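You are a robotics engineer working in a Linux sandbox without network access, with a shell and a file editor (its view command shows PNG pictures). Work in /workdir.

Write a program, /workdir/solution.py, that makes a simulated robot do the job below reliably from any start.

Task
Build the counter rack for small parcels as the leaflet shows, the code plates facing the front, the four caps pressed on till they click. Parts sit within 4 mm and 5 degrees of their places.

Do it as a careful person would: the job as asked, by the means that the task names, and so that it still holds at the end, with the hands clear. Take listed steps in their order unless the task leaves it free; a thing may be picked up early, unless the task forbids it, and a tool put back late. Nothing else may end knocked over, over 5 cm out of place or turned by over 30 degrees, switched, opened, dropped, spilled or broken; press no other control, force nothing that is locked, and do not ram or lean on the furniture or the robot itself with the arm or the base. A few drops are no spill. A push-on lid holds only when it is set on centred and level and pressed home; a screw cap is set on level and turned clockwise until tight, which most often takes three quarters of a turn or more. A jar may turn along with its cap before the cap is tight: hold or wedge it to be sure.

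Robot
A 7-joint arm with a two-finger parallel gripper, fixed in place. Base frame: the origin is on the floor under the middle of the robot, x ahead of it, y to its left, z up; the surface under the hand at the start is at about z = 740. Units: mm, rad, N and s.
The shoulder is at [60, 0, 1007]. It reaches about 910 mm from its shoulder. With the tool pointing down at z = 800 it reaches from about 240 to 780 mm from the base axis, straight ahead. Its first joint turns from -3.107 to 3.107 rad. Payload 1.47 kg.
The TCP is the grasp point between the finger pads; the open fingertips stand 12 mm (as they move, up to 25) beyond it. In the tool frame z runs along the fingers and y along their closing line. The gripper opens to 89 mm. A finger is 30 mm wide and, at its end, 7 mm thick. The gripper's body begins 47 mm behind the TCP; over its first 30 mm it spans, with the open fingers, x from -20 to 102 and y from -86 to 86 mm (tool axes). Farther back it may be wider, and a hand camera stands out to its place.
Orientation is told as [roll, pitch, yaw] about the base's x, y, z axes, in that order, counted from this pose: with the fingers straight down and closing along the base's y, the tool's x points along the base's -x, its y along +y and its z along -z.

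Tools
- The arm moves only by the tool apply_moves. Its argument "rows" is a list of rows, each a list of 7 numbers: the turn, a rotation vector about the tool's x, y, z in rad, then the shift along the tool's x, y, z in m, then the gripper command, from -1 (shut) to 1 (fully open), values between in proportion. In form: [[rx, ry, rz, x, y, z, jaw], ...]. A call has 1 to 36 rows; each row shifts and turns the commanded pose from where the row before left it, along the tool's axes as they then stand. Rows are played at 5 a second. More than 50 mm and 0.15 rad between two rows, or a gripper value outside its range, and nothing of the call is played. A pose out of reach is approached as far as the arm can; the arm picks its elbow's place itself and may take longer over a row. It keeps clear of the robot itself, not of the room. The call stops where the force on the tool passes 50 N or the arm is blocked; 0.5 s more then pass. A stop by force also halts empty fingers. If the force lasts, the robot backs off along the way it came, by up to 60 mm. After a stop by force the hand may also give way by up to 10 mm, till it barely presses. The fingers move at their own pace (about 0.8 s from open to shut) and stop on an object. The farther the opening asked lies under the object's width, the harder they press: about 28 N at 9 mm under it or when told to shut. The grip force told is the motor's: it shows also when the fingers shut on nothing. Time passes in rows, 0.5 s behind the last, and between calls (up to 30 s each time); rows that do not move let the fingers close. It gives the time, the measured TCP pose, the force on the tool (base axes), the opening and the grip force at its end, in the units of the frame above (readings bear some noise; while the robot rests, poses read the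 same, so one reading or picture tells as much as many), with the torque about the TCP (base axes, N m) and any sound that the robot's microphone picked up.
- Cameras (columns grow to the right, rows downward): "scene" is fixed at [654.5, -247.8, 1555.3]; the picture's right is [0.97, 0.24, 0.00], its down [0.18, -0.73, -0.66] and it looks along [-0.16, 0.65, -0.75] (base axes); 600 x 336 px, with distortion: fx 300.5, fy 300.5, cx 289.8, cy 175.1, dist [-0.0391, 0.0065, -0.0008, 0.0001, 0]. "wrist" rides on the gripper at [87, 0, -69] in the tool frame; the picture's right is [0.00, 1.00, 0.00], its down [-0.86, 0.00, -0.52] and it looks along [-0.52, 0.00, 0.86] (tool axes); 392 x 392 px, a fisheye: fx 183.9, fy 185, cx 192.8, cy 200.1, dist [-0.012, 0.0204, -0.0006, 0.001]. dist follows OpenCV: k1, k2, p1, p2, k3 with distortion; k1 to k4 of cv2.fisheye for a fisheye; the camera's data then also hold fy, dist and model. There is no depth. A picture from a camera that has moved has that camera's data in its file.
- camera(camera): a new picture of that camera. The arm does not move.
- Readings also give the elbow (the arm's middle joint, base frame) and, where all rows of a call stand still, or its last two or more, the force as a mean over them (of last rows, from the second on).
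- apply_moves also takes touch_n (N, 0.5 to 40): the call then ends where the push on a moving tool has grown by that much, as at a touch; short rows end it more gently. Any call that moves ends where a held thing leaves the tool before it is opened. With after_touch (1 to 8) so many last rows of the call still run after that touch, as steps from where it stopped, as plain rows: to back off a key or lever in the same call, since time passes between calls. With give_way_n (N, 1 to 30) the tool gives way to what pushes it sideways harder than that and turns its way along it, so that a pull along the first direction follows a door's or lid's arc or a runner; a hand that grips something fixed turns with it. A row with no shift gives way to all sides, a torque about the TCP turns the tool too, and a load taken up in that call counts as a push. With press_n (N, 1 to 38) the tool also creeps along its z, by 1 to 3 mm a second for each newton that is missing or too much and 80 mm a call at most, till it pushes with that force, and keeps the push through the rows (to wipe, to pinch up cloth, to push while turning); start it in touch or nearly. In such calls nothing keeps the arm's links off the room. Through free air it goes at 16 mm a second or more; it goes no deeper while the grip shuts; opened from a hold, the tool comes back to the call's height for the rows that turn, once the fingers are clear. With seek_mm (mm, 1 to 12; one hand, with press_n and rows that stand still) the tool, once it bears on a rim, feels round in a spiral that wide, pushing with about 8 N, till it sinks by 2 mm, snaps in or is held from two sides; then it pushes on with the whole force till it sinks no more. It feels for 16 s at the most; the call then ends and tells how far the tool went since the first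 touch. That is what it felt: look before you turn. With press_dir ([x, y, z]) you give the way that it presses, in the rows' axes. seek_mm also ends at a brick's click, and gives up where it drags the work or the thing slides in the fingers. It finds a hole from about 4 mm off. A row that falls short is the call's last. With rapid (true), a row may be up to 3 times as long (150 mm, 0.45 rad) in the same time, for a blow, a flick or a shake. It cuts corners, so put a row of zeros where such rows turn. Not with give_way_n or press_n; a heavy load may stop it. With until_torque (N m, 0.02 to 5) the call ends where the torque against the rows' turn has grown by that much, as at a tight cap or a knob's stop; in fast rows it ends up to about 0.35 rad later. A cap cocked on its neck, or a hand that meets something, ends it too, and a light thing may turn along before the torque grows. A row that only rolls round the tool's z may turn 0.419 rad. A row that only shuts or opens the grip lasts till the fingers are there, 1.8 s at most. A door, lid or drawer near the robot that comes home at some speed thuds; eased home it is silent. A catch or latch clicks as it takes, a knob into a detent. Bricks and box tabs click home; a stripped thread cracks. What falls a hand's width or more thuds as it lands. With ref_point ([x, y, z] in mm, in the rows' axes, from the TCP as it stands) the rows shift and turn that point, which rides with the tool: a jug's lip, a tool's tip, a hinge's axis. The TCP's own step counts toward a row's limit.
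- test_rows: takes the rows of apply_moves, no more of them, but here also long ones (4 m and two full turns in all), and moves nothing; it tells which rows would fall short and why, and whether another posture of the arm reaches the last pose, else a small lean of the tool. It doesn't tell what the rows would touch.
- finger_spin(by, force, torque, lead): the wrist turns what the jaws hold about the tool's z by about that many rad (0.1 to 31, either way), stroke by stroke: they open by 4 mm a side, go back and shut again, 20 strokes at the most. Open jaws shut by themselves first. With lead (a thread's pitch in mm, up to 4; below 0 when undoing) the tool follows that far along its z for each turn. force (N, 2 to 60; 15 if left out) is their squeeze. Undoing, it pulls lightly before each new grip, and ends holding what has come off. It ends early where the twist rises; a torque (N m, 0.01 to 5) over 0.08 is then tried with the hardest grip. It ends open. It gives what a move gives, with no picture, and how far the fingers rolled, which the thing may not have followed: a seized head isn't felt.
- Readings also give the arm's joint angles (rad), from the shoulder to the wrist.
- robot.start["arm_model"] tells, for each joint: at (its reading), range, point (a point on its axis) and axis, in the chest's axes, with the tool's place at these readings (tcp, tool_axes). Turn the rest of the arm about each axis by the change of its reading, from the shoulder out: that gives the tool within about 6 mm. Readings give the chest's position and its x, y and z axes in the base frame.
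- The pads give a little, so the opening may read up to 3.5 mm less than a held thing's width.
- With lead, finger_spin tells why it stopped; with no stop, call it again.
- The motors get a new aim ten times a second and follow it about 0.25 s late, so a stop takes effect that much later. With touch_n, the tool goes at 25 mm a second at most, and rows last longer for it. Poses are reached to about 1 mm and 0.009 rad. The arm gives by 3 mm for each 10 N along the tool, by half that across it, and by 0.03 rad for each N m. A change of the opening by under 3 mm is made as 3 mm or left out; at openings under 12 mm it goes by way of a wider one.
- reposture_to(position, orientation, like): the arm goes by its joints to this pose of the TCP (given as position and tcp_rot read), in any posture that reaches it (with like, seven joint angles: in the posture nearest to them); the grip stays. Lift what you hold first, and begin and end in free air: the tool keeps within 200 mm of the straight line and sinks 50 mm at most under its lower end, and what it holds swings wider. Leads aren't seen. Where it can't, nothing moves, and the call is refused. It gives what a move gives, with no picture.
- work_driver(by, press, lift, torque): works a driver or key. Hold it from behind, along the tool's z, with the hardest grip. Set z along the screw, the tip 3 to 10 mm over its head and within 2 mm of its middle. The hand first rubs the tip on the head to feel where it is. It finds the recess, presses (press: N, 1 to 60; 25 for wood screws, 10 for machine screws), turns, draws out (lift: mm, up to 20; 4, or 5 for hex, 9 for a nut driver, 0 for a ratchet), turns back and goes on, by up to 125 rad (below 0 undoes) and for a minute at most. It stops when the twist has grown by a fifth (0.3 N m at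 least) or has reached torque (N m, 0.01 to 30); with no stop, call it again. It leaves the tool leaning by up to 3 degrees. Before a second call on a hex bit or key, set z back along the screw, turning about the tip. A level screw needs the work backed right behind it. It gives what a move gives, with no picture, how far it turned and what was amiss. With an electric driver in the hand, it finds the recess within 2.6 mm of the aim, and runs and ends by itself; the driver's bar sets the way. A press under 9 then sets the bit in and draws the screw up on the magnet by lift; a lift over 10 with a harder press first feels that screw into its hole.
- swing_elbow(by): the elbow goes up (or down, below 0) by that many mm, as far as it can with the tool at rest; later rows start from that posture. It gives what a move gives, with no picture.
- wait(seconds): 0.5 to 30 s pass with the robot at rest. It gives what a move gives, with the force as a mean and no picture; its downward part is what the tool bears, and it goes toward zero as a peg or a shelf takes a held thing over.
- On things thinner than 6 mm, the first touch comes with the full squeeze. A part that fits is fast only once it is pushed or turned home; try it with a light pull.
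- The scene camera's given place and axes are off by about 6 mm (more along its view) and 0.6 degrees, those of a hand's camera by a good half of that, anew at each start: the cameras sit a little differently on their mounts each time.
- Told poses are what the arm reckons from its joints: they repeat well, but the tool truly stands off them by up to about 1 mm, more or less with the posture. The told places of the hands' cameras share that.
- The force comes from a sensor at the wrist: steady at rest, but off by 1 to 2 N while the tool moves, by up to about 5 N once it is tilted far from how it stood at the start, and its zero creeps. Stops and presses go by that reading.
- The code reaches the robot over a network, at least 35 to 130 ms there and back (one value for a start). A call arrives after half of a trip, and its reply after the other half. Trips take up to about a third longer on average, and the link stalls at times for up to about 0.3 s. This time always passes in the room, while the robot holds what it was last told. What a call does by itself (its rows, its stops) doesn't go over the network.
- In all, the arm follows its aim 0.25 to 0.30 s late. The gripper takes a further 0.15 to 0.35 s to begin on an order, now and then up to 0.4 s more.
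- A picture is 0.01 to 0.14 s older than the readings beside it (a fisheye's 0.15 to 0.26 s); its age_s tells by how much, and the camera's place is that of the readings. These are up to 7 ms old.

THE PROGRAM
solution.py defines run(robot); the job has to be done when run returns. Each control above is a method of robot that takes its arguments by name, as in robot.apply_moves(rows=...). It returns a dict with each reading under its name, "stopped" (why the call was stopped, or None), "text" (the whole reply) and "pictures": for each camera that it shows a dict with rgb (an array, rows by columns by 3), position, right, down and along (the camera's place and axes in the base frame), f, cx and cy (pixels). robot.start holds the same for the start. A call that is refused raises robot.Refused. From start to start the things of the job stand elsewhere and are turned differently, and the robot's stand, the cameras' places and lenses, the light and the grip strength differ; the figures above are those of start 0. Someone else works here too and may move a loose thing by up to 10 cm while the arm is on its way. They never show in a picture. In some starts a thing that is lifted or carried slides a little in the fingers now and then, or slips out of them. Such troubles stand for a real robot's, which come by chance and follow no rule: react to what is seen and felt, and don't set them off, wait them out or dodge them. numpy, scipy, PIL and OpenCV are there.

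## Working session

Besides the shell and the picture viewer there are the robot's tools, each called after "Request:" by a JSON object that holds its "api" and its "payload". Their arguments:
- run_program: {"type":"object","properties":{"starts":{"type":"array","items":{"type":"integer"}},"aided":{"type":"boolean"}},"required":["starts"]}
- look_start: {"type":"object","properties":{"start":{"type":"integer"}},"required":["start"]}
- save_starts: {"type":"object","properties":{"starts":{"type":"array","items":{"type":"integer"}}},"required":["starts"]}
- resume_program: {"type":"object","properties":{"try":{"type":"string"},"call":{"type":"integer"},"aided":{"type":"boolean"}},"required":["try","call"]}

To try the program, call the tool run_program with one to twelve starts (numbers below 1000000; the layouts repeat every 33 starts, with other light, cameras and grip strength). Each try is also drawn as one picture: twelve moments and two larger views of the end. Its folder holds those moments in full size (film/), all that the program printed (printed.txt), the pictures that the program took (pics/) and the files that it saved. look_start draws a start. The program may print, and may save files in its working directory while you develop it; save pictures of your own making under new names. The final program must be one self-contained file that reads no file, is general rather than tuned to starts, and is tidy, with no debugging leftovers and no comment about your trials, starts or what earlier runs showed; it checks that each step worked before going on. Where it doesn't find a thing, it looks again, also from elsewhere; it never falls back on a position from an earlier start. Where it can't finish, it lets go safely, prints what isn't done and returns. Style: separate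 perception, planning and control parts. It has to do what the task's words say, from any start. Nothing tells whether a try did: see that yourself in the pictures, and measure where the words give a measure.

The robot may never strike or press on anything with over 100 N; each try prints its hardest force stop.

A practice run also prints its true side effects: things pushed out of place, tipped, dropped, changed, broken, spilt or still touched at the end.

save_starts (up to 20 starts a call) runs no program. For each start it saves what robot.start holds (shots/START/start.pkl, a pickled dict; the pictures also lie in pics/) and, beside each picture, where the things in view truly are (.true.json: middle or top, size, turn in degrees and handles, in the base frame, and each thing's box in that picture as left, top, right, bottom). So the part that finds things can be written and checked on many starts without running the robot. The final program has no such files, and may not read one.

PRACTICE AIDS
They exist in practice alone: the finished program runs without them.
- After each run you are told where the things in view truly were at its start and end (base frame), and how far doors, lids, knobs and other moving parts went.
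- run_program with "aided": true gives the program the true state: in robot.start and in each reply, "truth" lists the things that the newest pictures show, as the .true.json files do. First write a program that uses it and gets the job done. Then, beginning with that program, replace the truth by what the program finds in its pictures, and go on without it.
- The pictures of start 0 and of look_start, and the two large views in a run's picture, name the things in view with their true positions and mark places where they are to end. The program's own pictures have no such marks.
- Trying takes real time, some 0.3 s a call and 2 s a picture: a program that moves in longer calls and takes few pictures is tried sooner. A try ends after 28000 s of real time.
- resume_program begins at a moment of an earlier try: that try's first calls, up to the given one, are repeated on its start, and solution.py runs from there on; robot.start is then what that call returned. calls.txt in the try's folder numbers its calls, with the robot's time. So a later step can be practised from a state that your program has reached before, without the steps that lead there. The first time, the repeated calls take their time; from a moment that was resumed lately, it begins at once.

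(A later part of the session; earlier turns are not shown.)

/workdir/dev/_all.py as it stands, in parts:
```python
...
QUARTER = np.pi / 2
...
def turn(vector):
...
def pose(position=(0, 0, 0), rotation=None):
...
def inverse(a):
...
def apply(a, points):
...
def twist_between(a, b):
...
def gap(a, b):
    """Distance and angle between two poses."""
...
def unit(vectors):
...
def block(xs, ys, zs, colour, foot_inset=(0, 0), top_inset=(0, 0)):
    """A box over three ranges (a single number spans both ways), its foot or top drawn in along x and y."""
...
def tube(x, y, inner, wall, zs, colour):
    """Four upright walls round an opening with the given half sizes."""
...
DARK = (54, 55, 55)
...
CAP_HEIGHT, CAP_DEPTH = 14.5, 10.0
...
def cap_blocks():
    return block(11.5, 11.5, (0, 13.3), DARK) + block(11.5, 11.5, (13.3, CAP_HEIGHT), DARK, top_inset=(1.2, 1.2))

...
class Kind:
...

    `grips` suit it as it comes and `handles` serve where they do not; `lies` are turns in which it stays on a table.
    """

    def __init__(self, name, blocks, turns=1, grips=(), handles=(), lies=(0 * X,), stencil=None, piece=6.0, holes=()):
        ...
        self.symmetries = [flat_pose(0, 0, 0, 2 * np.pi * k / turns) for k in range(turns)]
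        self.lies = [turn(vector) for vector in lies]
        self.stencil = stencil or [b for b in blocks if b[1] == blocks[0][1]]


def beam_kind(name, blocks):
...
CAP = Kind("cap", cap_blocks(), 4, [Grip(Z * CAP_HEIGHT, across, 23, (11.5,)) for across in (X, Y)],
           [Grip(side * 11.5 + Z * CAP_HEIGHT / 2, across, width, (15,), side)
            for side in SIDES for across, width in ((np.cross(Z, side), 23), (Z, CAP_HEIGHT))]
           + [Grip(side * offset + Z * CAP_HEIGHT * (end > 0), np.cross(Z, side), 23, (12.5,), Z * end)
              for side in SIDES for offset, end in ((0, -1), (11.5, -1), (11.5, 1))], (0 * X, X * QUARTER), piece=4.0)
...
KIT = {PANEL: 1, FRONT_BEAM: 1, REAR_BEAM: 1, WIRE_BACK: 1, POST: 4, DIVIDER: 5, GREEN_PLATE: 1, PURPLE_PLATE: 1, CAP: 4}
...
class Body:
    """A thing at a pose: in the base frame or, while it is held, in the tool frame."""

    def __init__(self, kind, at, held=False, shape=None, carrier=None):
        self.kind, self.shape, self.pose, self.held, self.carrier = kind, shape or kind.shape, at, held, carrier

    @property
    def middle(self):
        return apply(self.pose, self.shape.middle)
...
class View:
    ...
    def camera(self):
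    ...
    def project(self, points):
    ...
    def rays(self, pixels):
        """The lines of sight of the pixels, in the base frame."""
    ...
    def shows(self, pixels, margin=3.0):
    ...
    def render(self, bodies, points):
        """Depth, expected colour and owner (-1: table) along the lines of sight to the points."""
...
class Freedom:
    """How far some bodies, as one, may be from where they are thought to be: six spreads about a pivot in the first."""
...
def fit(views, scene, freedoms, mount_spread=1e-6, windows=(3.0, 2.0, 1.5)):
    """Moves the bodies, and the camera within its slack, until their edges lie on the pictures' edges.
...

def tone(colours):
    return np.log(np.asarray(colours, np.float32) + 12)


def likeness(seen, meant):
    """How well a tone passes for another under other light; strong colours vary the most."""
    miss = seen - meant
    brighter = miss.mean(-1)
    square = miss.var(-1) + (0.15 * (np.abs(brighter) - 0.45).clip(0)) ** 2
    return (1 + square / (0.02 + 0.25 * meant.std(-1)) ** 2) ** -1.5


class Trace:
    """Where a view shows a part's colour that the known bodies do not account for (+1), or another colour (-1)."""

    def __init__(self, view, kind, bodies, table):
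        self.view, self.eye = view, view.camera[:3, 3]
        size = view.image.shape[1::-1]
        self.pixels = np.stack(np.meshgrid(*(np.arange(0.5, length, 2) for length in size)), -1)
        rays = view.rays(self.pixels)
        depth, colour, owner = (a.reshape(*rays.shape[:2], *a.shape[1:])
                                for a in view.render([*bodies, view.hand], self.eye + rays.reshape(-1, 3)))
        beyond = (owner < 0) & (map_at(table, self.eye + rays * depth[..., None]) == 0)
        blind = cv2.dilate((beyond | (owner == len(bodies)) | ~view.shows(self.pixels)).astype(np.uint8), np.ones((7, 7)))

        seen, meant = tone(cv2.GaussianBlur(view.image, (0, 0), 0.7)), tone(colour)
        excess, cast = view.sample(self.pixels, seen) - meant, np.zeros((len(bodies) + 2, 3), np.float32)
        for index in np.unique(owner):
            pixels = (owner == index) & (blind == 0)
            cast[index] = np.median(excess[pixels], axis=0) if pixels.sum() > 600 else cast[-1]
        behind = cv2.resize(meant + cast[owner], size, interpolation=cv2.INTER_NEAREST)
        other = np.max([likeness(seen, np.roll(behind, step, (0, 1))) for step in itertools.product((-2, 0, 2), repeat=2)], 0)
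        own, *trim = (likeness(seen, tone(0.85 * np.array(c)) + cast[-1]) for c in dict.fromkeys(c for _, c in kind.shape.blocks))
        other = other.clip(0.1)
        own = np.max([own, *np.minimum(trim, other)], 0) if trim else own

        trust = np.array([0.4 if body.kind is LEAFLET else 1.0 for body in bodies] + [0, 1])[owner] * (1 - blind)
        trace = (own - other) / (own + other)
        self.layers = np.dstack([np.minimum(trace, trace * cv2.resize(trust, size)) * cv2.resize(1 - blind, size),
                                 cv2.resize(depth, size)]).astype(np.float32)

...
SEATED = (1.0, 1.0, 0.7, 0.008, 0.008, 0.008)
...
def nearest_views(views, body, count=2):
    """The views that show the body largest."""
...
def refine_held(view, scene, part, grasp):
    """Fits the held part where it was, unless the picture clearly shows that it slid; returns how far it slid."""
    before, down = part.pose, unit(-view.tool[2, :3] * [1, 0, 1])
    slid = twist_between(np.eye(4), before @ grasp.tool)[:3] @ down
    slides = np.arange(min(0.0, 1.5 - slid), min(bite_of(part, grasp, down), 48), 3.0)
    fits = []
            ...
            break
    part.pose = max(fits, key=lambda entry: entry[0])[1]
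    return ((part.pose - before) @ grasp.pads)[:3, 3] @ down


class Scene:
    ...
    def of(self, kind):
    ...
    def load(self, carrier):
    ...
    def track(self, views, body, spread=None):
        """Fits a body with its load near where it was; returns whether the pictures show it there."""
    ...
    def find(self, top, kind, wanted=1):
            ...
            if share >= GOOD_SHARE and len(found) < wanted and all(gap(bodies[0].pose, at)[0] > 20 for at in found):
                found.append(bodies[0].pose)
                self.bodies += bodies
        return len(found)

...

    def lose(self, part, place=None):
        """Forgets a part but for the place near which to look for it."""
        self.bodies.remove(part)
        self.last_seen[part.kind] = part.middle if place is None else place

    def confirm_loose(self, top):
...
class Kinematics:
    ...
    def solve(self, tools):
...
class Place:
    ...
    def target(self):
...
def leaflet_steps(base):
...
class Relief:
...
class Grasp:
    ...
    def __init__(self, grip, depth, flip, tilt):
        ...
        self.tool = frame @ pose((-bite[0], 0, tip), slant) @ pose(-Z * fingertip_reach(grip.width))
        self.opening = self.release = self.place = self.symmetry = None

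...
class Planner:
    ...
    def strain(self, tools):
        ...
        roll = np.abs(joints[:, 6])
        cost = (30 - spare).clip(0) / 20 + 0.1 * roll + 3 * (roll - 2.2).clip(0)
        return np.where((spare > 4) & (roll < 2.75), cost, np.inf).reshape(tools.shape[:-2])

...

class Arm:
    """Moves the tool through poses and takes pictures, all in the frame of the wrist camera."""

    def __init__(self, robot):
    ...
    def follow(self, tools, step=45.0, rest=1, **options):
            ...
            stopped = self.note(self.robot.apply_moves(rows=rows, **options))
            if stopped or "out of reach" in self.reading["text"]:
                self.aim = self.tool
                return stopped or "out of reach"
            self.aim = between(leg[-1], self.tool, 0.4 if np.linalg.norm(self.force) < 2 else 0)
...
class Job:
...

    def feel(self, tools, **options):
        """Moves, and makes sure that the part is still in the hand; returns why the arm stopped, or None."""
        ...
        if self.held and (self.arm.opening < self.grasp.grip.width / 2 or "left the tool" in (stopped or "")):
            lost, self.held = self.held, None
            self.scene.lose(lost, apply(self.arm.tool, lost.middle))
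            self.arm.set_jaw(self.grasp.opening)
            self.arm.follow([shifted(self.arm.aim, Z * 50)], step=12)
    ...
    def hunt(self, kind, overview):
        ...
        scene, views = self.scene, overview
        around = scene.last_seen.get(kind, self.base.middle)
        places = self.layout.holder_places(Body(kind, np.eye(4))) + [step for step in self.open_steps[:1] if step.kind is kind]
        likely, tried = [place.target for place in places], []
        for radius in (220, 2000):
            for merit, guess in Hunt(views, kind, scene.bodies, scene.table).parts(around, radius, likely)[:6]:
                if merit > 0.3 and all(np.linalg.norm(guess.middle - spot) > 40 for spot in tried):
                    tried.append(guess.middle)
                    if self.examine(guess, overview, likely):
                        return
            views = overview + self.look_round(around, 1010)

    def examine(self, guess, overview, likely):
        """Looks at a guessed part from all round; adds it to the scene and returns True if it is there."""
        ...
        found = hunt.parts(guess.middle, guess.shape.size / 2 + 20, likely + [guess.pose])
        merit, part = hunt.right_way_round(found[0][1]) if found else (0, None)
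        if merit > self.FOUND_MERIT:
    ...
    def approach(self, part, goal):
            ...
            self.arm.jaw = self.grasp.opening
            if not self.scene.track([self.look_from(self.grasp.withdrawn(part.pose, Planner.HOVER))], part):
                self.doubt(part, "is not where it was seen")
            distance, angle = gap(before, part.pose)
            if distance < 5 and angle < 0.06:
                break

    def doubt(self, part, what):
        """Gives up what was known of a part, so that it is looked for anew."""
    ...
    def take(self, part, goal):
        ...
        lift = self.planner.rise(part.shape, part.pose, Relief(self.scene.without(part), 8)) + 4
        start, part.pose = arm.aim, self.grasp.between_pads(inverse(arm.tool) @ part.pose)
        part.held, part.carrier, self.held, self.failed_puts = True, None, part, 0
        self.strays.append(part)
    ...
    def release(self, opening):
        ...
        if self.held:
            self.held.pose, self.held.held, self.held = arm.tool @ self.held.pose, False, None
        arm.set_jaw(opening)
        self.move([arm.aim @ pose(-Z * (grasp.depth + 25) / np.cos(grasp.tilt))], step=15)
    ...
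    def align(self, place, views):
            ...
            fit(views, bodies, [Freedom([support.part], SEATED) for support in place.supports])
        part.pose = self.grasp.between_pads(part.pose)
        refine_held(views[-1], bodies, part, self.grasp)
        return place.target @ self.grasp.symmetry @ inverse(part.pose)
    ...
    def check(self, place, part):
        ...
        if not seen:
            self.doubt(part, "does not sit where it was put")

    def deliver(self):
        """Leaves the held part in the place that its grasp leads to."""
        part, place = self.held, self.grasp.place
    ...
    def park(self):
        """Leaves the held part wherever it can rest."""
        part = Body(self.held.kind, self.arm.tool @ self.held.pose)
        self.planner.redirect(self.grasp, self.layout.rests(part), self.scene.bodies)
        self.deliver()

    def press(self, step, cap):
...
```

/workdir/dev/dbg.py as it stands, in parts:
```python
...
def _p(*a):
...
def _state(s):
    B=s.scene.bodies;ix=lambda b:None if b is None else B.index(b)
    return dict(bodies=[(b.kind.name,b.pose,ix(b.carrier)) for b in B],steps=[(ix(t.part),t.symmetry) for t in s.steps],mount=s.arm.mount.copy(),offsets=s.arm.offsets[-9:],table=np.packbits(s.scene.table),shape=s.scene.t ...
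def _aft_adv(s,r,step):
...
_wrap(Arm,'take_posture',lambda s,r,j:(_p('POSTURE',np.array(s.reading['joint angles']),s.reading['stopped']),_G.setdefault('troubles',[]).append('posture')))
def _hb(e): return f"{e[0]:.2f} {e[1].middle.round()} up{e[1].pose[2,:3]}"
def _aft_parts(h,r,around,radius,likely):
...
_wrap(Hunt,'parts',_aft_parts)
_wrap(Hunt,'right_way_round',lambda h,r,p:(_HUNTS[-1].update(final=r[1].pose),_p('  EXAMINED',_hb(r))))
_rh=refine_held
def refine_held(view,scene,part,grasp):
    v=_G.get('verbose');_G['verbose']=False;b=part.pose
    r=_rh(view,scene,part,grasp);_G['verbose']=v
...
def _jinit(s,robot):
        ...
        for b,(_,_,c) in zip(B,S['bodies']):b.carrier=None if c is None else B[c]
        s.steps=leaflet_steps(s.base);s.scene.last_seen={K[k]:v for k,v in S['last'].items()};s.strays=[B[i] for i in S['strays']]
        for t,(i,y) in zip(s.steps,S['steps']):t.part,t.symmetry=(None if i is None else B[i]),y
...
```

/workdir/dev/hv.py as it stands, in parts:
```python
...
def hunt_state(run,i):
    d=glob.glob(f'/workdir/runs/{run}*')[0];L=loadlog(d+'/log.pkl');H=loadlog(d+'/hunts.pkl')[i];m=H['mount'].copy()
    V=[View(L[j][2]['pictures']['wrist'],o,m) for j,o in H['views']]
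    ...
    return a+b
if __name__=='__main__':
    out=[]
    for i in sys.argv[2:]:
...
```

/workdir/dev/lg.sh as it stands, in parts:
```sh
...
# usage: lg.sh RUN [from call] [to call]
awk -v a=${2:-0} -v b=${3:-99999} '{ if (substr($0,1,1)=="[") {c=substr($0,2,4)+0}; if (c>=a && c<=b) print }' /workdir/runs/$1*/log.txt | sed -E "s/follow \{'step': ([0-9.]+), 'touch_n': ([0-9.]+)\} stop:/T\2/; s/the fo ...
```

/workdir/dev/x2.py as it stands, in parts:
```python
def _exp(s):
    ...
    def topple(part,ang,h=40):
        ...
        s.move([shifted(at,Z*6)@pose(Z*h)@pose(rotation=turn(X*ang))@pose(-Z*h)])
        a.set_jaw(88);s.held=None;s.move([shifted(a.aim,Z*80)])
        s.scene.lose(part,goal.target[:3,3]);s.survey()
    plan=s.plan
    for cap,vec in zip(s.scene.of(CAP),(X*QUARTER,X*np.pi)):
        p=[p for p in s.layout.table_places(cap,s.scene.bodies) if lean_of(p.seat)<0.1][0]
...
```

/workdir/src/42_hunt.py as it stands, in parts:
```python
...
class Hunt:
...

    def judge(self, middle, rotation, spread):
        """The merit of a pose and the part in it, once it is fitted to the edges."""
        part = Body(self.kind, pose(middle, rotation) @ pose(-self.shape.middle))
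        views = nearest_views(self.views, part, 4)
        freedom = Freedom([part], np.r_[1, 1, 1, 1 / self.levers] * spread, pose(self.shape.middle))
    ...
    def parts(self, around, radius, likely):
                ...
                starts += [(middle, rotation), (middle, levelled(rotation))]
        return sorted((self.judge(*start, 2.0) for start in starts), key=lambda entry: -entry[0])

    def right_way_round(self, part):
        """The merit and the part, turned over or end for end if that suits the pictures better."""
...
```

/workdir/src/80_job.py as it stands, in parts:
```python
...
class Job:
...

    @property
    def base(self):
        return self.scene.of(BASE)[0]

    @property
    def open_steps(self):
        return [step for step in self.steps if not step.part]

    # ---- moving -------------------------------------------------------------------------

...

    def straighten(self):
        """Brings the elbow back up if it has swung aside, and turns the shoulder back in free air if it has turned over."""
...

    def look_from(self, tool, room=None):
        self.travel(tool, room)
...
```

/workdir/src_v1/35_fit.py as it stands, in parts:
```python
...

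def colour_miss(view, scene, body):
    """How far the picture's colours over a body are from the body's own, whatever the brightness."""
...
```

View /workdir/dev/a.png

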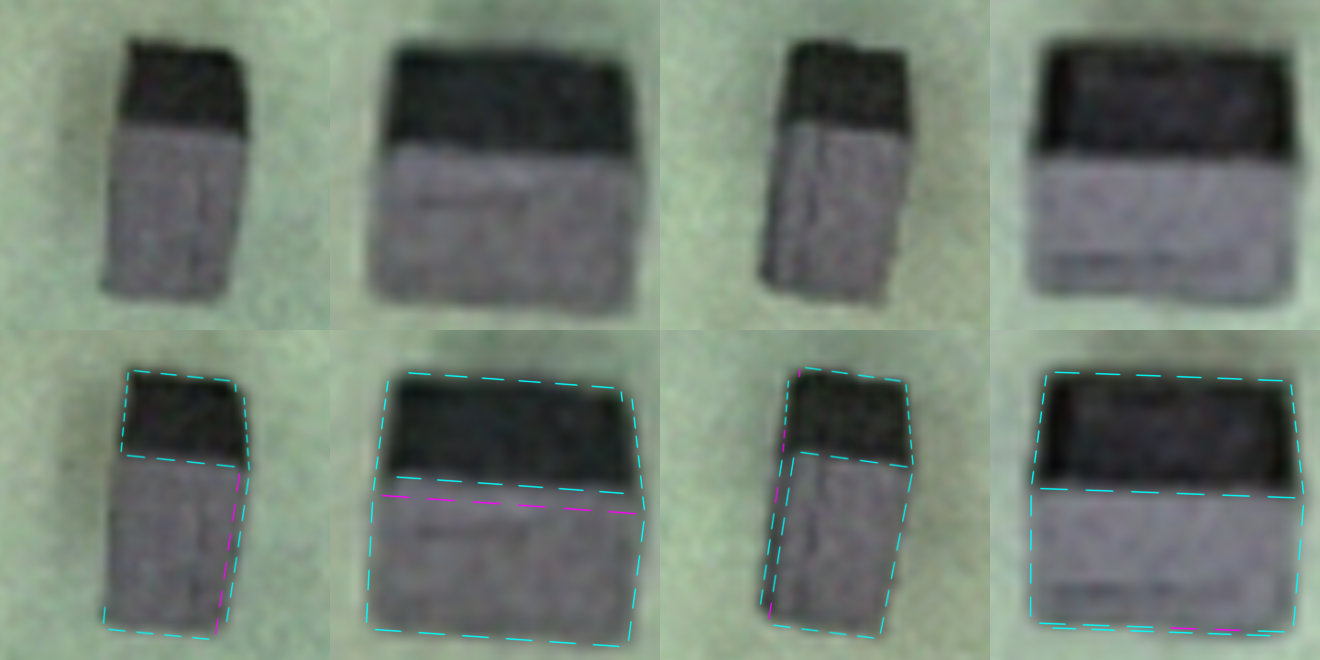

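Request:
{"api": "resume_program", "payload": {"try": "026_start15", "call": 198}}

```text
start 15: the program ran to its end; ended at 413 s after 2 calls; force stops 0; side effects: none; picture: runs/027_start15/film.png
truly, at the start (base frame, mm): rack base middle [496.0, 336.0, 762.0], turned -54.0 degrees; rack post middle [343.0, 573.0, 833.0], turned -45.0 degrees; rack post middle [380.0, 537.0, 833.0], turned -45.0 degrees; rack post middle [303.0, 534.0, 833.0], turned -45.0 degrees; rack post middle [340.0, 497.0, 833.0], turned -45.0 degrees; front beam middle [317.0, 165.0, 753.0], turned -39.0 degrees; rear beam middle [345.0, 254.0, 753.0], turned 125.0 degrees; shelf panel middle [178.0, 454.0, 764.0], turned 45.0 degrees; wire back middle [236.0, 680.0, 766.0], turned 47.0 degrees; shelf divider middle [628.0, 206.0, 768.0], turned -45.0 degrees; shelf divider middle [656.0, 178.0, 768.0], turned -45.0 degrees; shelf divider middle [684.0, 150.0, 768.0], turned -45.0 degrees; shelf divider middle [713.0, 122.0, 768.0], turned -45.0 degrees; shelf divider middle [741.0, 93.0, 768.0], turned -45.0 degrees; code plate middle [566.0, 105.0, 763.0], turned -45.0 degrees; code plate middle [640.0, 32.0, 763.0], turned -45.0 degrees
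truly, at the end (base frame, mm): rack base middle [496.0, 336.0, 762.0], turned -54.0 degrees; rack post middle [343.0, 573.0, 833.0], turned -45.0 degrees; rack post middle [472.0, 473.0, 843.0], turned -54.0 degrees; rack post middle [519.0, 198.0, 843.0], turned -53.0 degrees; rack post middle [372.0, 399.0, 843.0], turned -54.0 degrees; front beam middle [317.0, 165.0, 753.0], turned -39.0 degrees; rear beam middle [345.0, 254.0, 753.0], turned 125.0 degrees; shelf panel middle [178.0, 454.0, 764.0], turned 45.0 degrees; wire back middle [236.0, 680.0, 766.0], turned 47.0 degrees; shelf divider middle [463.0, 381.0, 779.0], turned -54.0 degrees; shelf divider middle [496.0, 335.0, 779.0], turned -54.0 degrees; shelf divider middle [529.0, 291.0, 779.0], turned -54.0 degrees; shelf divider middle [713.0, 122.0, 768.0], turned -45.0 degrees; shelf divider middle [741.0, 93.0, 768.0], turned -45.0 degrees; code plate middle [436.0, 292.0, 774.0], turned -54.0 degrees; code plate middle [640.0, 32.0, 763.0], turned -45.0 degrees
[-2.7 -0.2  3.1  1.5  3.1 -1.2 -2.8] 406.9
direct [ 0.3 -0.3 -0.   2.1 -0.1  1.1  0.4] 412.8 clock: 412.8
position: [486.2, 130.7, 1052.2]
tcp_rot: [0.026, 0.219, 3.135]
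force: [-0.7, -0.1, 0.7]
ft_torque: [0.0, -0.08, 0.01]
grip_width: 44.4
finger_force: 0.0
joint angles: [0.347, -0.269, -0.005, 2.135, -0.113, 1.084, 0.396]
elbow: [33.9, -10.0, 1302.9]
chest position: [-0.2, 0.0, 1007.1]
c
seated 7 calls 2 cpu 0 troubles ['posture']
```

```bash
cd /workdir && python - <<'E'
import sys; sys.path.insert(0,'/workdir/dev')
from ed import sub
# posture
sub('70','''    @property
    def twist(self):
        """How far the upper arm is turned from its usual posture, in which the arm reckons best."""
        return abs(self.reading["joint angles"][2])
''','''    @property
    def elbow_aside(self):
        return abs(self.reading["joint angles"][2]) > 1.0

    @property
    def turned_over(self):
        """Whether the shoulder or the wrist is in its mirror posture, which is near their ends and reckons worse."""
        return abs(self.reading["joint angles"][2]) > 1.4 or abs(self.reading["joint angles"][4]) > 2.3
''')
s=open('src/80_job.py').read()
a=s.index('    def straighten(self):');b=s.index('    def look_from(self')
s=s[:a]+'''    def way_to(self, goal, room):
        """The poses that lead to the goal, or to that much room over it; if it can be, high enough for a part to slide."""
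        for sag in (min(self.grasp.depth, 25), 0) if self.held else (0,):
            points = self.hand_points(sag)
            end = Relief(self.scene.bodies, room).lifted(goal, points, room) if room else goal
            legs = self.planner.route(self.arm.aim, end, self.scene.bodies, points)
            if legs is not None:
                return [tool for leg in legs for tool in leg + leg[-1:]]
        raise Trouble("there is no free way for the arm")

    def straighten(self):
        """Brings the elbow back up if it has swung aside, and the arm into its usual posture, in free air."""
        arm, planner = self.arm, self.planner
        if arm.elbow_aside and not arm.turned_over:
            arm.raise_elbow()
        if arm.turned_over:
            high = planner.tools([planner.state(arm.aim)[0], 460, 1090, np.pi, 0, 0])[0]
            for _ in range(8):
                if not self.feel(self.way_to(high, 80)) or gap(arm.tool, high)[0] < 50:
                    return arm.take_posture(planner.kinematics.solve([arm.aim])[0][0])

    def travel(self, goal, room=None):
        """Goes to the goal; once more if the arm turns over on the way."""
        for _ in range(2):
            self.straighten()
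            stopped = self.feel(self.way_to(goal, room))
            if not self.arm.turned_over or stopped not in (None, OUT_OF_REACH):
                break
        if stopped:
            raise Trouble(f"the arm was stopped: {stopped}")

'''+s[b:]
open('src/80_job.py','w').write(s)
sub('70','''            if stopped or "out of reach" in self.reading["text"]:
                self.aim = self.tool
                return stopped or "out of reach"''','''            if stopped or OUT_OF_REACH in self.reading["text"]:
                self.aim = self.tool
                return stopped or OUT_OF_REACH''')
sub('70','''

class Arm:''','''
OUT_OF_REACH = "out of reach"


class Arm:''')
sub('60','''        cost = (30 - spare).clip(0) / 20 + 0.1 * roll + 3 * (roll - 2.2).clip(0)
''','''        cost = (30 - spare).clip(0) / 20 + 0.1 * roll + 3 * (roll - 2.2).clip(0) + 4 * (0.25 - joints[:, 5]).clip(0, 0.4)
''')

# flips
sub('20','''        self.lies = [turn(vector) for vector in lies]
''','''        self.lies = [turn(vector) for vector in lies]
        centre = pose(Z * self.shape.middle)
        self.flips = [centre @ pose(rotation=turn(axis * np.pi)) @ inverse(centre) for axis in (0 * Z, Z, X, Y)]
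''')
sub('20','''    `grips` suit it as it comes and `handles` serve where they do not; `lies` are turns in which it stays on a table.
''','''    `grips` suit it as it comes and `handles` serve where they do not; `lies` are turns in which it stays on a table;
    `flips` are the turns after which it takes up the same room: none, end for end, and two that bring the foot up.
''')
sub('20','''    """A thing at a pose: in the base frame or, while it is held, in the tool frame."""
''','''    """A thing at a pose: in the base frame or, while it is held, in the tool frame.

    `leads` tell, for each flip of its kind, how much the evidence so far favours this pose over the flipped one.
    """
''')
sub('20','''at, held, carrier

''','''at, held, carrier
        self.leads = np.array([0, np.inf, np.inf, np.inf])

''')
sub('20','''    return block(11.5, 11.5, (0, 13.3), DARK) + block(11.5, 11.5, (13.3, CAP_HEIGHT), DARK, top_inset=(1.2, 1.2))''',
'''    return (tube(0, 0, (8.3, 8.3), 3.2, (0, CAP_DEPTH), DARK) + block(11.5, 11.5, (CAP_DEPTH, 13.3), DARK)
            + block(11.5, 11.5, (13.3, CAP_HEIGHT), DARK, top_inset=(1.2, 1.2)))''')
s=open('src/35_fit.py').read()
a=s.index('def colour_miss')
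s=s[:a]+'''def tone(colours):
    return np.log(np.asarray(colours, np.float32) + 12)


def colour_miss(view, scene, body):
    """How far the picture's colours over a body are from the body's own, whatever the brightness."""
    points = apply(body.pose, body.shape.skin)
    _, expected, owner = view.render([body, *scene, view.hand], points)
    ratio = (tone(view.sample(view.project(points))) - tone(expected))[owner == 0]
    return np.abs(ratio - np.median(ratio)).mean() if len(ratio) else np.inf


def preference(view, scene, first, second):
    """How much more a picture looks like the first body than like the second in its stead, from -1 to 1."""
    fineness, area = 2, np.zeros(2 * np.array(view.image.shape[:2]), np.uint8)
    for body in (first, second):
        for pixels in view.project(apply(body.pose, body.shape.skin))[None]:
            cv2.fillConvexPoly(area, cv2.convexHull(np.rint(fineness * pixels).astype(np.int32)), 1)
    pixels = np.argwhere(cv2.dilate(area, np.ones((13, 13))))[:, ::-1] / fineness
    pixels = pixels[view.shows(pixels)][::1 + len(pixels) // 30000]
    points = view.camera[:3, 3] + view.rays(pixels)
    _, behind, owner = blocked = view.render([*scene, view.hand], points)
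    meant, hits = [], []
    for body in (first, second):
        depth, colour, own = view.render([body], points)
        hits.append((own == 0) & (depth < blocked[0] + 0.5))
        meant.append(tone(np.where(hits[-1][:, None], colour, behind)))
    seen, meant, hits = tone(view.sample(pixels)), np.array(meant), np.array(hits)
    alike, clear = np.abs(meant[0] - meant[1]).max(1) < 0.02, (owner != len(scene)) | hits.all(0)
    for own in (True, False):
        sample = alike & clear & (hits == own).all(0)
        meant[hits == own] += np.median((seen - meant[0])[sample], axis=0) if sample.any() else 0
    apart, off = (a - 0.6 * a.mean(1, keepdims=True) for a in (meant[0] - meant[1], seen - meant.mean(0)))
    size = np.linalg.norm(apart, axis=1) + 1e-6
    weight = np.minimum(size / 0.3, 1) * (clear & ~alike)
    return weight @ (2 * (off * apart).sum(1) / size ** 2).clip(-1, 1) / (weight.sum() + 15 * fineness ** 2)


def weigh_flips(views, scene, part):
    """Adds what the pictures tell of which way round a part is, and turns it the likeliest way."""
    flips, others = part.kind.flips, [body for body in scene if body is not part]
    for index in 1 + np.flatnonzero(part.leads[1:] < 3):
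        part.leads[index] += sum(preference(view, others, part, Body(part.kind, part.pose @ flips[index])) for view in views)
    best = part.leads.argmin()
    part.pose, part.leads = part.pose @ flips[best], part.leads[np.arange(4) ^ best] - part.leads[best]

'''
s=s.replace('''        for pixels in view.project(apply(body.pose, body.shape.skin))[None]:
            cv2.fillConvexPoly(area, cv2.convexHull(np.rint(fineness * pixels).astype(np.int32)), 1)
''','''        pixels = view.project(apply(body.pose, body.shape.skin))
        cv2.fillConvexPoly(area, cv2.convexHull(np.rint(fineness * pixels).astype(np.int32)), 1)
''')
open('src/35_fit.py','w').write(s)
sub('42','''def tone(colours):
    return np.log(np.asarray(colours, np.float32) + 12)


''','')
E
cat > dev/t_flip.py <<'E'
# evidence for each flip in the approach views of finished runs (truth: the pose used, unless told otherwise)
exec(open('/workdir/dev/hv.py').read().split("if __name__=='__main__':\n    out")[0])
import re
for run in sys.argv[1:]:
    d=glob.glob(f'/workdir/runs/{run}*')[0];L,F=load(run);lines=open(d+'/log.txt').read().split('\n');res={}
    for i,l in enumerate(lines):
        if '] GRASP' in l or '] SEATED' in l:
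            m=re.search(r'fit#(\d+)',lines[i-1])
            if not m:continue
            V,B,n=fitstate(L,F,int(m[1]));p=B[0];t=time.time()
            res.setdefault(p.kind.name+(' G' if 'GRASP' in l else ' S'),[]).append([preference(V[-1],B[1:],p,Body(p.kind,p.pose@f)) for f in p.kind.flips[1:]])
    print(run,'%.2fs'%(time.time()-t))
    for k,v in res.items():print('  ',k,' '.join('%.2f/%.2f/%.2f'%tuple(x) for x in v[:5]).replace('0.00','0'))
E
python dev/t_flip.py 025_start0 025_start14 025_start15
```

```text
025_start0 1.24s
   green code plate G -0.02/-0.02/-0.02
   green code plate S 0/0/0
   divider G 0/0.10/0.10 0/0.16/0.16 0/0.20/0.20
   divider S 0/0.01/0.02 0/0.04/0.04 0/-0.03/-0.02
   post G 0/0.17/0.17 0/0.18/0.18 0/0.09/0.09 0/0.14/0.14
   post S 0/0.19/0.19 0/0.07/0.07 0/0.23/0.23 0/0.19/0.19
   rear beam G -0.72/-0.72/-0.55
   rear beam S -0.30/-0.31/-0.32
   front beam G 0.56/0.55/-0.09
   front beam S 0.52/0.51/-0.19
   shelf panel G 0/0.47/0.49 0/0.73/0.73
025_start14 0.32s
   green code plate G 0/0/0
   green code plate S -0.02/-0.02/-0.02
   divider G 0/-0.02/-0.01 0/0.09/0.09 0/0.15/0.15 0/-0.13/-0.12 0/-0/-0
   divider S 0/-0.02/-0.01 0/0.07/0.07 0/-0.14/-0.14 0/-0.07/-0.06 0/0.02/0.02
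   post G 0/0.17/0.17 0/0.06/0.06 0/0.06/0.06 0/-0.03/-0.03
   post S 0/0.22/0.23 0/-0.03/-0.03 0/0.20/0.20 0/0.15/0.15
   rear beam G 0.57/0.57/-0.05
   rear beam S 0.68/0.66/0.20
   front beam G 0.56/0.57/-0.09
   front beam S 0.53/0.53/-0.09
   shelf panel G 0/0.58/0.58
   shelf panel S 0/0.74/0.75
   purple code plate G 0/0/0
   purple code plate S 0.01/0/0
   wire back G 0/0.63/0.63
   wire back S 0/0.47/0.47
   cap G 0/0.57/0.57 0/0.37/0.37 0/0.53/0.53 0/0.56/0.56
   cap S 0/0.62/0.62 0/0.81/0.81 0/0.73/0.73 0/0.73/0.73
025_start15 0.27s
   green code plate G -0.01/-0.01/-0.01
   green code plate S -0.11/-0.11/-0.10
   divider G 0/0.16/0.16 0/0.08/0.07 0/0.15/0.16 0/0.01/0.02 0/0.05/0.05
   divider S 0/0.06/0.06 0/0.01/0.01 0/-0.03/-0.02 0/-0.07/-0.05 0/-0.05/-0.04
   post G 0/0.14/0.14 0/0.08/0.08 0/0.09/0.09 0/0.15/0.15
   post S 0/0.17/0.17 0/0.09/0.09 0/0.17/0.17 0/0.12/0.12
   rear beam G 0.64/0.64/0
   rear beam S 0.75/0.75/0.36
   front beam G 0.62/0.62/0.21
   front beam S 0.53/0.53/0.10
   shelf panel G 0/0.60/0.59
   shelf panel S 0/0.76/0.76
   purple code plate G 0/0/0
   purple code plate S -0.03/-0.03/-0.04
   wire back G 0/0.66/0.66
   wire back S 0/0.50/0.50
   cap G 0/0.57/0.57 0/0.49/0.49 0/0.65/0.65 0/0.64/0.64
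   cap S 0/0.73/0.73 0/0.64/0.64 0/0.66/0.66 0/0.75/0.75
```

```bash
cd /workdir && cat > dev/t_flip2.py <<'E'
exec(open('/workdir/dev/hv.py').read().split("if __name__=='__main__':\n    out")[0])
for a in sys.argv[1:]:
    run,i=a.split(':');H,V,B,T=hunt_state(run,int(i));k=KINDS[H['kind']];p=Body(k,H['final'])
    fit(nearest_views(V,p,4),B,[Freedom([p],(1,1,1,.01,.01,.01))])
    print(a,k.name,p.middle,'up',p.pose[:3,2])
    for f in k.flips[1:]:print('    ',np.array([preference(v,B,p,Body(k,p.pose@f)) for v in V]))
E
python dev/t_flip2.py 024_start8:1 021_start8:1 021_start8:3 021_start5:1 026_start15:1 021_start4:1
```

```text
024_start8:1 divider [504.16 178.54 745.48] up [ 0.77 -0.64  0.  ]
     [0. 0. 0. 0. 0. 0.]
     [ 0.26  0.14  0.07  0.06 -0.03 -0.03]
     [ 0.27  0.14  0.07  0.05 -0.03 -0.03]
021_start8:1 divider [694.88 212.31 767.41] up [-0.13  0.13 -0.98]
     [0. 0. 0. 0. 0. 0.]
     [-0.05 -0.12 -0.21  0.03 -0.03 -0.01]
     [-0.05 -0.12 -0.21  0.03 -0.03 -0.01]
021_start8:3 divider [667.24 234.46 794.97] up [-0.7  -0.72  0.  ]
     [0. 0. 0. 0. 0. 0.]
     [ 0.09  0.02  0.22  0.09 -0.04 -0.04]
     [ 0.1   0.02  0.23  0.08 -0.04 -0.04]
021_start5:1 purple code plate [633.43  97.77 763.31] up [ 0.38  0.39 -0.84]
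     [0.84 0.95 0.97 0.96 0.83 0.19]
     [0.83 0.97 0.92 0.95 0.9  0.18]
     [0. 0. 0. 0. 0. 0.]
026_start15:1 cap [609.53 -89.63 752.18] up [ 0.51 -0.86  0.  ]
     [0. 0. 0. 0. 0. 0.]
     [ 0.29  0.71 -0.01 -0.57 -0.39  0.09]
     [ 0.29  0.71 -0.01 -0.57 -0.39  0.09]
021_start4:1 cap [541.99  46.55 748.63] up [ 0.06 -0.05  1.  ]
     [0. 0. 0. 0. 0. 0.]
     [0.61 0.61 0.54 0.64 0.31 0.3 ]
     [0.61 0.62 0.54 0.64 0.31 0.3 ]
```

```bash
cd /workdir && python - <<'E'
import sys; sys.path.insert(0,'/workdir/dev')
from ed import sub
sub('20','''        self.flips = [centre @ pose(rotation=turn(axis * np.pi)) @ inverse(centre) for axis in (0 * Z, Z, X, Y)]
''','''        self.flips = [centre @ pose(rotation=turn(axis * np.pi)) @ inverse(centre)
                      for axis in (0 * X, X, Z, Y)[:4 if turns == 1 else 2]]
''')
sub('20','''`flips` are the turns after which it takes up the same room: none, end for end, and two that bring the foot up.''',
'''`flips` are the turns after which it takes up much the same room: none, foot up, end for end, and both.''')
sub('20','''        self.leads = np.array([0, np.inf, np.inf, np.inf])
''','''        self.leads = np.array([0, np.inf, np.inf, np.inf])[:len(kind.flips) if kind else 1]
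''')
sub('35','part.leads[np.arange(4) ^ best]','part.leads[np.arange(len(flips)) ^ best]')
s=open('src/42_hunt.py').read()
a=s.index('    def right_way_round')
s=s[:a]+'''    def right_way_round(self, found, last):
        """The merit and the part, flipped as suits the pictures and, unless it fell far, the pose that it last had."""
        flips = self.kind.flips
        part = max((self.judge(found.pose @ flip, 0.8) for flip in flips), key=lambda entry: entry[0])[1]
        upright = np.array([(part.pose @ flip)[:3, 2] @ last.pose[:3, 2] for flip in flips])
        part.leads = (upright[0] - upright) * (0.1 + np.exp(-abs(last.middle[2] - part.middle[2]) / 40))
        weigh_flips(nearest_views(self.views, part, 4), self.bodies, part)
        merit, fitted = self.judge(part.pose, 0.8)
        part.pose = fitted.pose
        return merit, part

'''
open('src/42_hunt.py','w').write(s)
sub('42','''    def judge(self, middle, rotation, spread):
        """The merit of a pose and the part in it, once it is fitted to the edges."""
        part = Body(self.kind, pose(middle, rotation) @ pose(-self.shape.middle))
''','''    def judge(self, at, spread):
        """The merit of a pose and the part in it, once it is fitted to the edges."""
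        part = Body(self.kind, at)
''')
sub('42','''        return sorted((self.judge(*start, 2.0) for start in starts), key=lambda entry: -entry[0])''',
'''        return sorted((self.judge(pose(*start) @ pose(-self.shape.middle), 2.0) for start in starts),
                      key=lambda entry: -entry[0])''')
sub('45','''    def lose(self, part, place=None):
        """Forgets a part but for the place near which to look for it."""
        self.bodies.remove(part)
        self.last_seen[part.kind] = part.middle if place is None else place
''','''    def lose(self, part):
        """Takes a part out of the scene, but remembers how it last stood."""
        self.bodies.remove(part)
        self.last_seen[part.kind] = part
''')
sub('45','''                found.append(bodies[0].pose)
''','''                found.append(bodies[0].pose)
                bodies[0].leads[2:3] = 0
''')
sub('45','''    before, down = part.pose, unit(-view.tool[2, :3] * [1, 0, 1])
''','''    before, down = grasp.hold, unit(-view.tool[2, :3] * [1, 0, 1])
''')
sub('45','''    slid = twist_between(np.eye(4), before @ grasp.tool)[:3] @ down
''','''    part.pose, slid = before, (before @ grasp.tool)[:3, 3] @ down
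''')
sub('45','''    part.pose = max(fits, key=lambda entry: entry[0])[1]
    return''','''    part.pose = max(fits, key=lambda entry: entry[0])[1]
    if part.pose is not fits[0][1]:
        grasp.hold = grasp.between_pads(part.pose)
    return''')
sub('60','self.opening = self.release = self.place = self.symmetry = None','self.opening = self.release = self.place = self.symmetry = self.hold = None')
sub('80','''            lost, self.held = self.held, None
            self.scene.lose(lost, apply(self.arm.tool, lost.middle))
''','''            self.scene.lose(self.let_go())
''')
sub('80','''    def feel(self, tools, **options):''','''    def let_go(self):
        """Notes that the held part no longer rides with the hand, and returns it."""
        part, self.held = self.held, None
        part.pose, part.held = self.arm.tool @ part.pose, False
        return part

    def feel(self, tools, **options):''')
sub('80','''            self.held.pose, self.held.held, self.held = arm.tool @ self.held.pose, False, None
''','''            self.let_go()
''')
sub('80','''        around = scene.last_seen.get(kind, self.base.middle)
''','''        last = scene.last_seen.get(kind, self.base)
''')
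sub('80','.parts(around, radius, likely)[:6]','.parts(last.middle, radius, likely)[:6]')
sub('80','if self.examine(guess, overview, likely):','if self.examine(guess, last, overview, likely):')
sub('80','self.look_round(around, 1010)','self.look_round(last.middle, 1010)')
sub('80','def examine(self, guess, overview, likely):','def examine(self, guess, last, overview, likely):')
sub('80','hunt.right_way_round(found[0][1]) if','hunt.right_way_round(found[0][1], last) if')
sub('80','''            if not self.scene.track([self.look_from(self.grasp.withdrawn(part.pose, Planner.HOVER))], part):
                self.doubt(part, "is not where it was seen")
''','''            view = self.look_from(self.grasp.withdrawn(part.pose, Planner.HOVER))
            if not self.scene.track([view], part):
                self.doubt(part, "is not where it was seen")
            if part.kind in KIT:
                weigh_flips([view], self.scene.bodies, part)
''')
sub('80','''            if distance < 5 and angle < 0.06:
                break
''','''            if distance < 5 and angle < 0.06:
                return
        self.doubt(part, "does not keep still")
''')
sub('80','''        start, part.pose = arm.aim, self.grasp.between_pads(inverse(arm.tool) @ part.pose)
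''','''        start = arm.aim
        part.pose = self.grasp.hold = self.grasp.between_pads(inverse(arm.tool) @ part.pose)
''')
sub('80','''        part.pose = self.grasp.between_pads(part.pose)
        refine_held''','''        refine_held''')
sub('80','''            self.doubt(part, "does not sit where it was put")
''','''            self.doubt(part, "does not sit where it was put")
        if part.leads[1:].min() < 0.5:
            weigh_flips(self.look_round(part.middle, part.middle[2] + 95), self.scene.bodies, part)
''')
sub('80','''        """Leaves the held part wherever it can rest."""
        part = Body(self.held.kind, self.arm.tool @ self.held.pose)
        self.planner.redirect(self.grasp, self.layout.rests(part), self.scene.bodies)
        self.deliver()
''','''        """Leaves the held part wherever it can rest, to be looked at anew."""
        part, rests = self.held, self.layout.rests(Body(self.held.kind, self.arm.tool @ self.held.pose))
        self.planner.redirect(self.grasp, rests, self.scene.bodies)
        self.deliver()
        self.doubt(part, "was put by")
''')
p='/workdir/dev/dbg.py';s=open(p).read()
s=s.replace("_wrap(Hunt,'right_way_round',lambda h,r,p:(_HUNTS[-1].update(final=r[1].pose),_p('  EXAMINED',_hb(r))))",
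"""_wrap(Hunt,'right_way_round',lambda h,r,p,last:(_HUNTS[-1].update(final=r[1].pose,last=last.pose),_p('  EXAMINED',_hb(r))))
_wf=weigh_flips
def weigh_flips(views,scene,part):
    b,l=part.pose,part.leads.copy();_wf(views,scene,part)
    if l[1:].min()<3:_p('  flips',part.kind.name,np.round(l[1:],2).tolist(),'->',np.round(part.leads[1:],2).tolist(),'FLIPPED'*bool(gap(b,part.pose)[1]>1))""")
s=s.replace("bodies=[(b.kind.name,b.pose,ix(b.carrier)) for b in B],","bodies=[(b.kind.name,b.pose,ix(b.carrier)) for b in B],leads=[b.leads.copy() for b in B],")
s=s.replace("last={k.name:v for k,v in s.scene.last_seen.items()}","last={k.name:v.pose for k,v in s.scene.last_seen.items()}")
s=s.replace("s.scene.last_seen={K[k]:v for k,v in S['last'].items()}","s.scene.last_seen={K[k]:Body(K[k],v if v.ndim==2 else pose(v)) for k,v in S['last'].items()}")
s=s.replace("        s.steps=leaflet_steps(s.base);","        for b,l in zip(B,S.get('leads',[])):b.leads=l\n        s.steps=leaflet_steps(s.base);")
s=s.replace("v=_G.get('verbose');_G['verbose']=False;b=part.pose","v=_G.get('verbose');_G['verbose']=False;b=grasp.hold")
s=s.replace("{e[1].pose[2,:3]}","{e[1].pose[:3,2]}")
open(p,'w').write(s)
p='/workdir/dev/x2.py';s=open(p).read()
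s=s.replace("a.set_jaw(88);s.held=None;s.move","a.set_jaw(88);s.let_go();s.move").replace("s.scene.lose(part,goal.target[:3,3])","s.scene.lose(part)").replace("zip(s.scene.of(CAP),(X*QUARTER,X*np.pi))","zip(s.scene.of(CAP),(X*np.pi,))")
open(p,'w').write(s)
E
grep -n "TROUBLE\|TOOK\|force on the tool (\|EXAMINED 0.[7-9]\|EXAMINED 1" runs/025_start0/log.txt | tail -22 | cut -c1-150; python dev/res.py 025_start15 141 dev/x2.py
```

```text
137:[166   329] TOOK rear beam w 12.1 F [-0.4  0.  -0.6] q [0.5 1.6]
155:[183   364] TOOK front beam w 12.1 F [-0.3  0.  -0.9] q [ 0.9 -1.6]
173:[200   396] TOOK shelf panel w 11.3 F [-0.1  0.  -1.5] q [ 0.8 -0.7]
185:[210   418] TROUBLE the shelf panel does not sit where it was put
193:[248   540] TROUBLE a shelf panel was not found
201:[286   664] TROUBLE a shelf panel was not found
208:[323   786] TROUBLE a shelf panel was not found
216:[361   911] TROUBLE a shelf panel was not found
224:[399  1036] TROUBLE a shelf panel was not found
230:[428  1125] TROUBLE a shelf panel was not found
240:[475  1272] TROUBLE a shelf panel was not found
248:[513  1388] TROUBLE a shelf panel was not found
252:[532  1438]   EXAMINED 0.75 [474. 414. 811.] up[-0. -0.  1.]
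260:[542  1479] TROUBLE the shelf panel slid in the fingers
268:[580  1600] TROUBLE a shelf panel was not found
280:[629  1756] TROUBLE a shelf panel was not found
288:[667  1873] TROUBLE a shelf panel was not found
295:[704  1986] TROUBLE a shelf panel was not found
298:[722  2038] TROUBLE the arm was stopped: stopped in row 3: the force on the tool passed its limit at 50 N (the readings are from after the stop); 
308:[757  2163] TROUBLE a shelf panel was not found
313:[777  2218]   EXAMINED 0.77 [472. 497. 794.] up[ 0.1 -0.1  1. ]
315:[777  2218] TROUBLE the shelf panel cannot be gripped where it is
```

Request:
{"api": "resume_program", "payload": {"try": "025_start15", "call": 141}}

```text
start 15: the program ran to its end; ended at 384 s after 53 calls; force stops 0; side effects: none; picture: runs/028_start15/film.png
truly, at the start (base frame, mm): rack base middle [496.0, 336.0, 762.0], turned -54.0 degrees; rack post middle [343.0, 573.0, 833.0], turned -45.0 degrees; rack post middle [380.0, 537.0, 833.0], turned -45.0 degrees; rack post middle [303.0, 534.0, 833.0], turned -45.0 degrees; rack post middle [340.0, 497.0, 833.0], turned -45.0 degrees; front beam middle [317.0, 165.0, 753.0], turned -39.0 degrees; rear beam middle [345.0, 254.0, 753.0], turned 125.0 degrees; shelf panel middle [178.0, 454.0, 764.0], turned 45.0 degrees; wire back middle [236.0, 680.0, 766.0], turned 47.0 degrees; shelf divider middle [628.0, 206.0, 768.0], turned -45.0 degrees; shelf divider middle [656.0, 178.0, 768.0], turned -45.0 degrees; shelf divider middle [684.0, 150.0, 768.0], turned -45.0 degrees; shelf divider middle [713.0, 122.0, 768.0], turned -45.0 degrees; shelf divider middle [741.0, 93.0, 768.0], turned -45.0 degrees; code plate middle [566.0, 105.0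, 763.0], turned -45.0 degrees; code plate middle [640.0, 32.0, 763.0], turned -45.0 degrees
truly, at the end (base frame, mm): rack base middle [496.0, 336.0, 762.0], turned -54.0 degrees; rack post middle [343.0, 573.0, 833.0], turned -45.0 degrees; rack post middle [472.0, 473.0, 843.0], turned -54.0 degrees; rack post middle [519.0, 198.0, 843.0], turned -53.0 degrees; rack post middle [372.0, 399.0, 843.0], turned -54.0 degrees; front beam middle [317.0, 165.0, 753.0], turned -39.0 degrees; rear beam middle [345.0, 254.0, 753.0], turned 125.0 degrees; shelf panel middle [178.0, 454.0, 764.0], turned 45.0 degrees; wire back middle [236.0, 680.0, 766.0], turned 47.0 degrees; shelf divider middle [463.0, 381.0, 779.0], turned -54.0 degrees; shelf divider middle [496.0, 335.0, 779.0], turned -54.0 degrees; shelf divider middle [529.0, 291.0, 779.0], turned -54.0 degrees; shelf divider middle [713.0, 122.0, 768.0], turned -45.0 degrees; shelf divider middle [741.0, 93.0, 768.0], turned -45.0 degrees; code plate middle [436.0, 292.0, 774.0], turned -54.0 degrees; code plate middle [640.0, 32.0, 763.0], turned -45.0 degrees
EXC IndexError('list index out of range')
seated 7 calls 54 cpu 35 troubles ['slid cap 9']
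```

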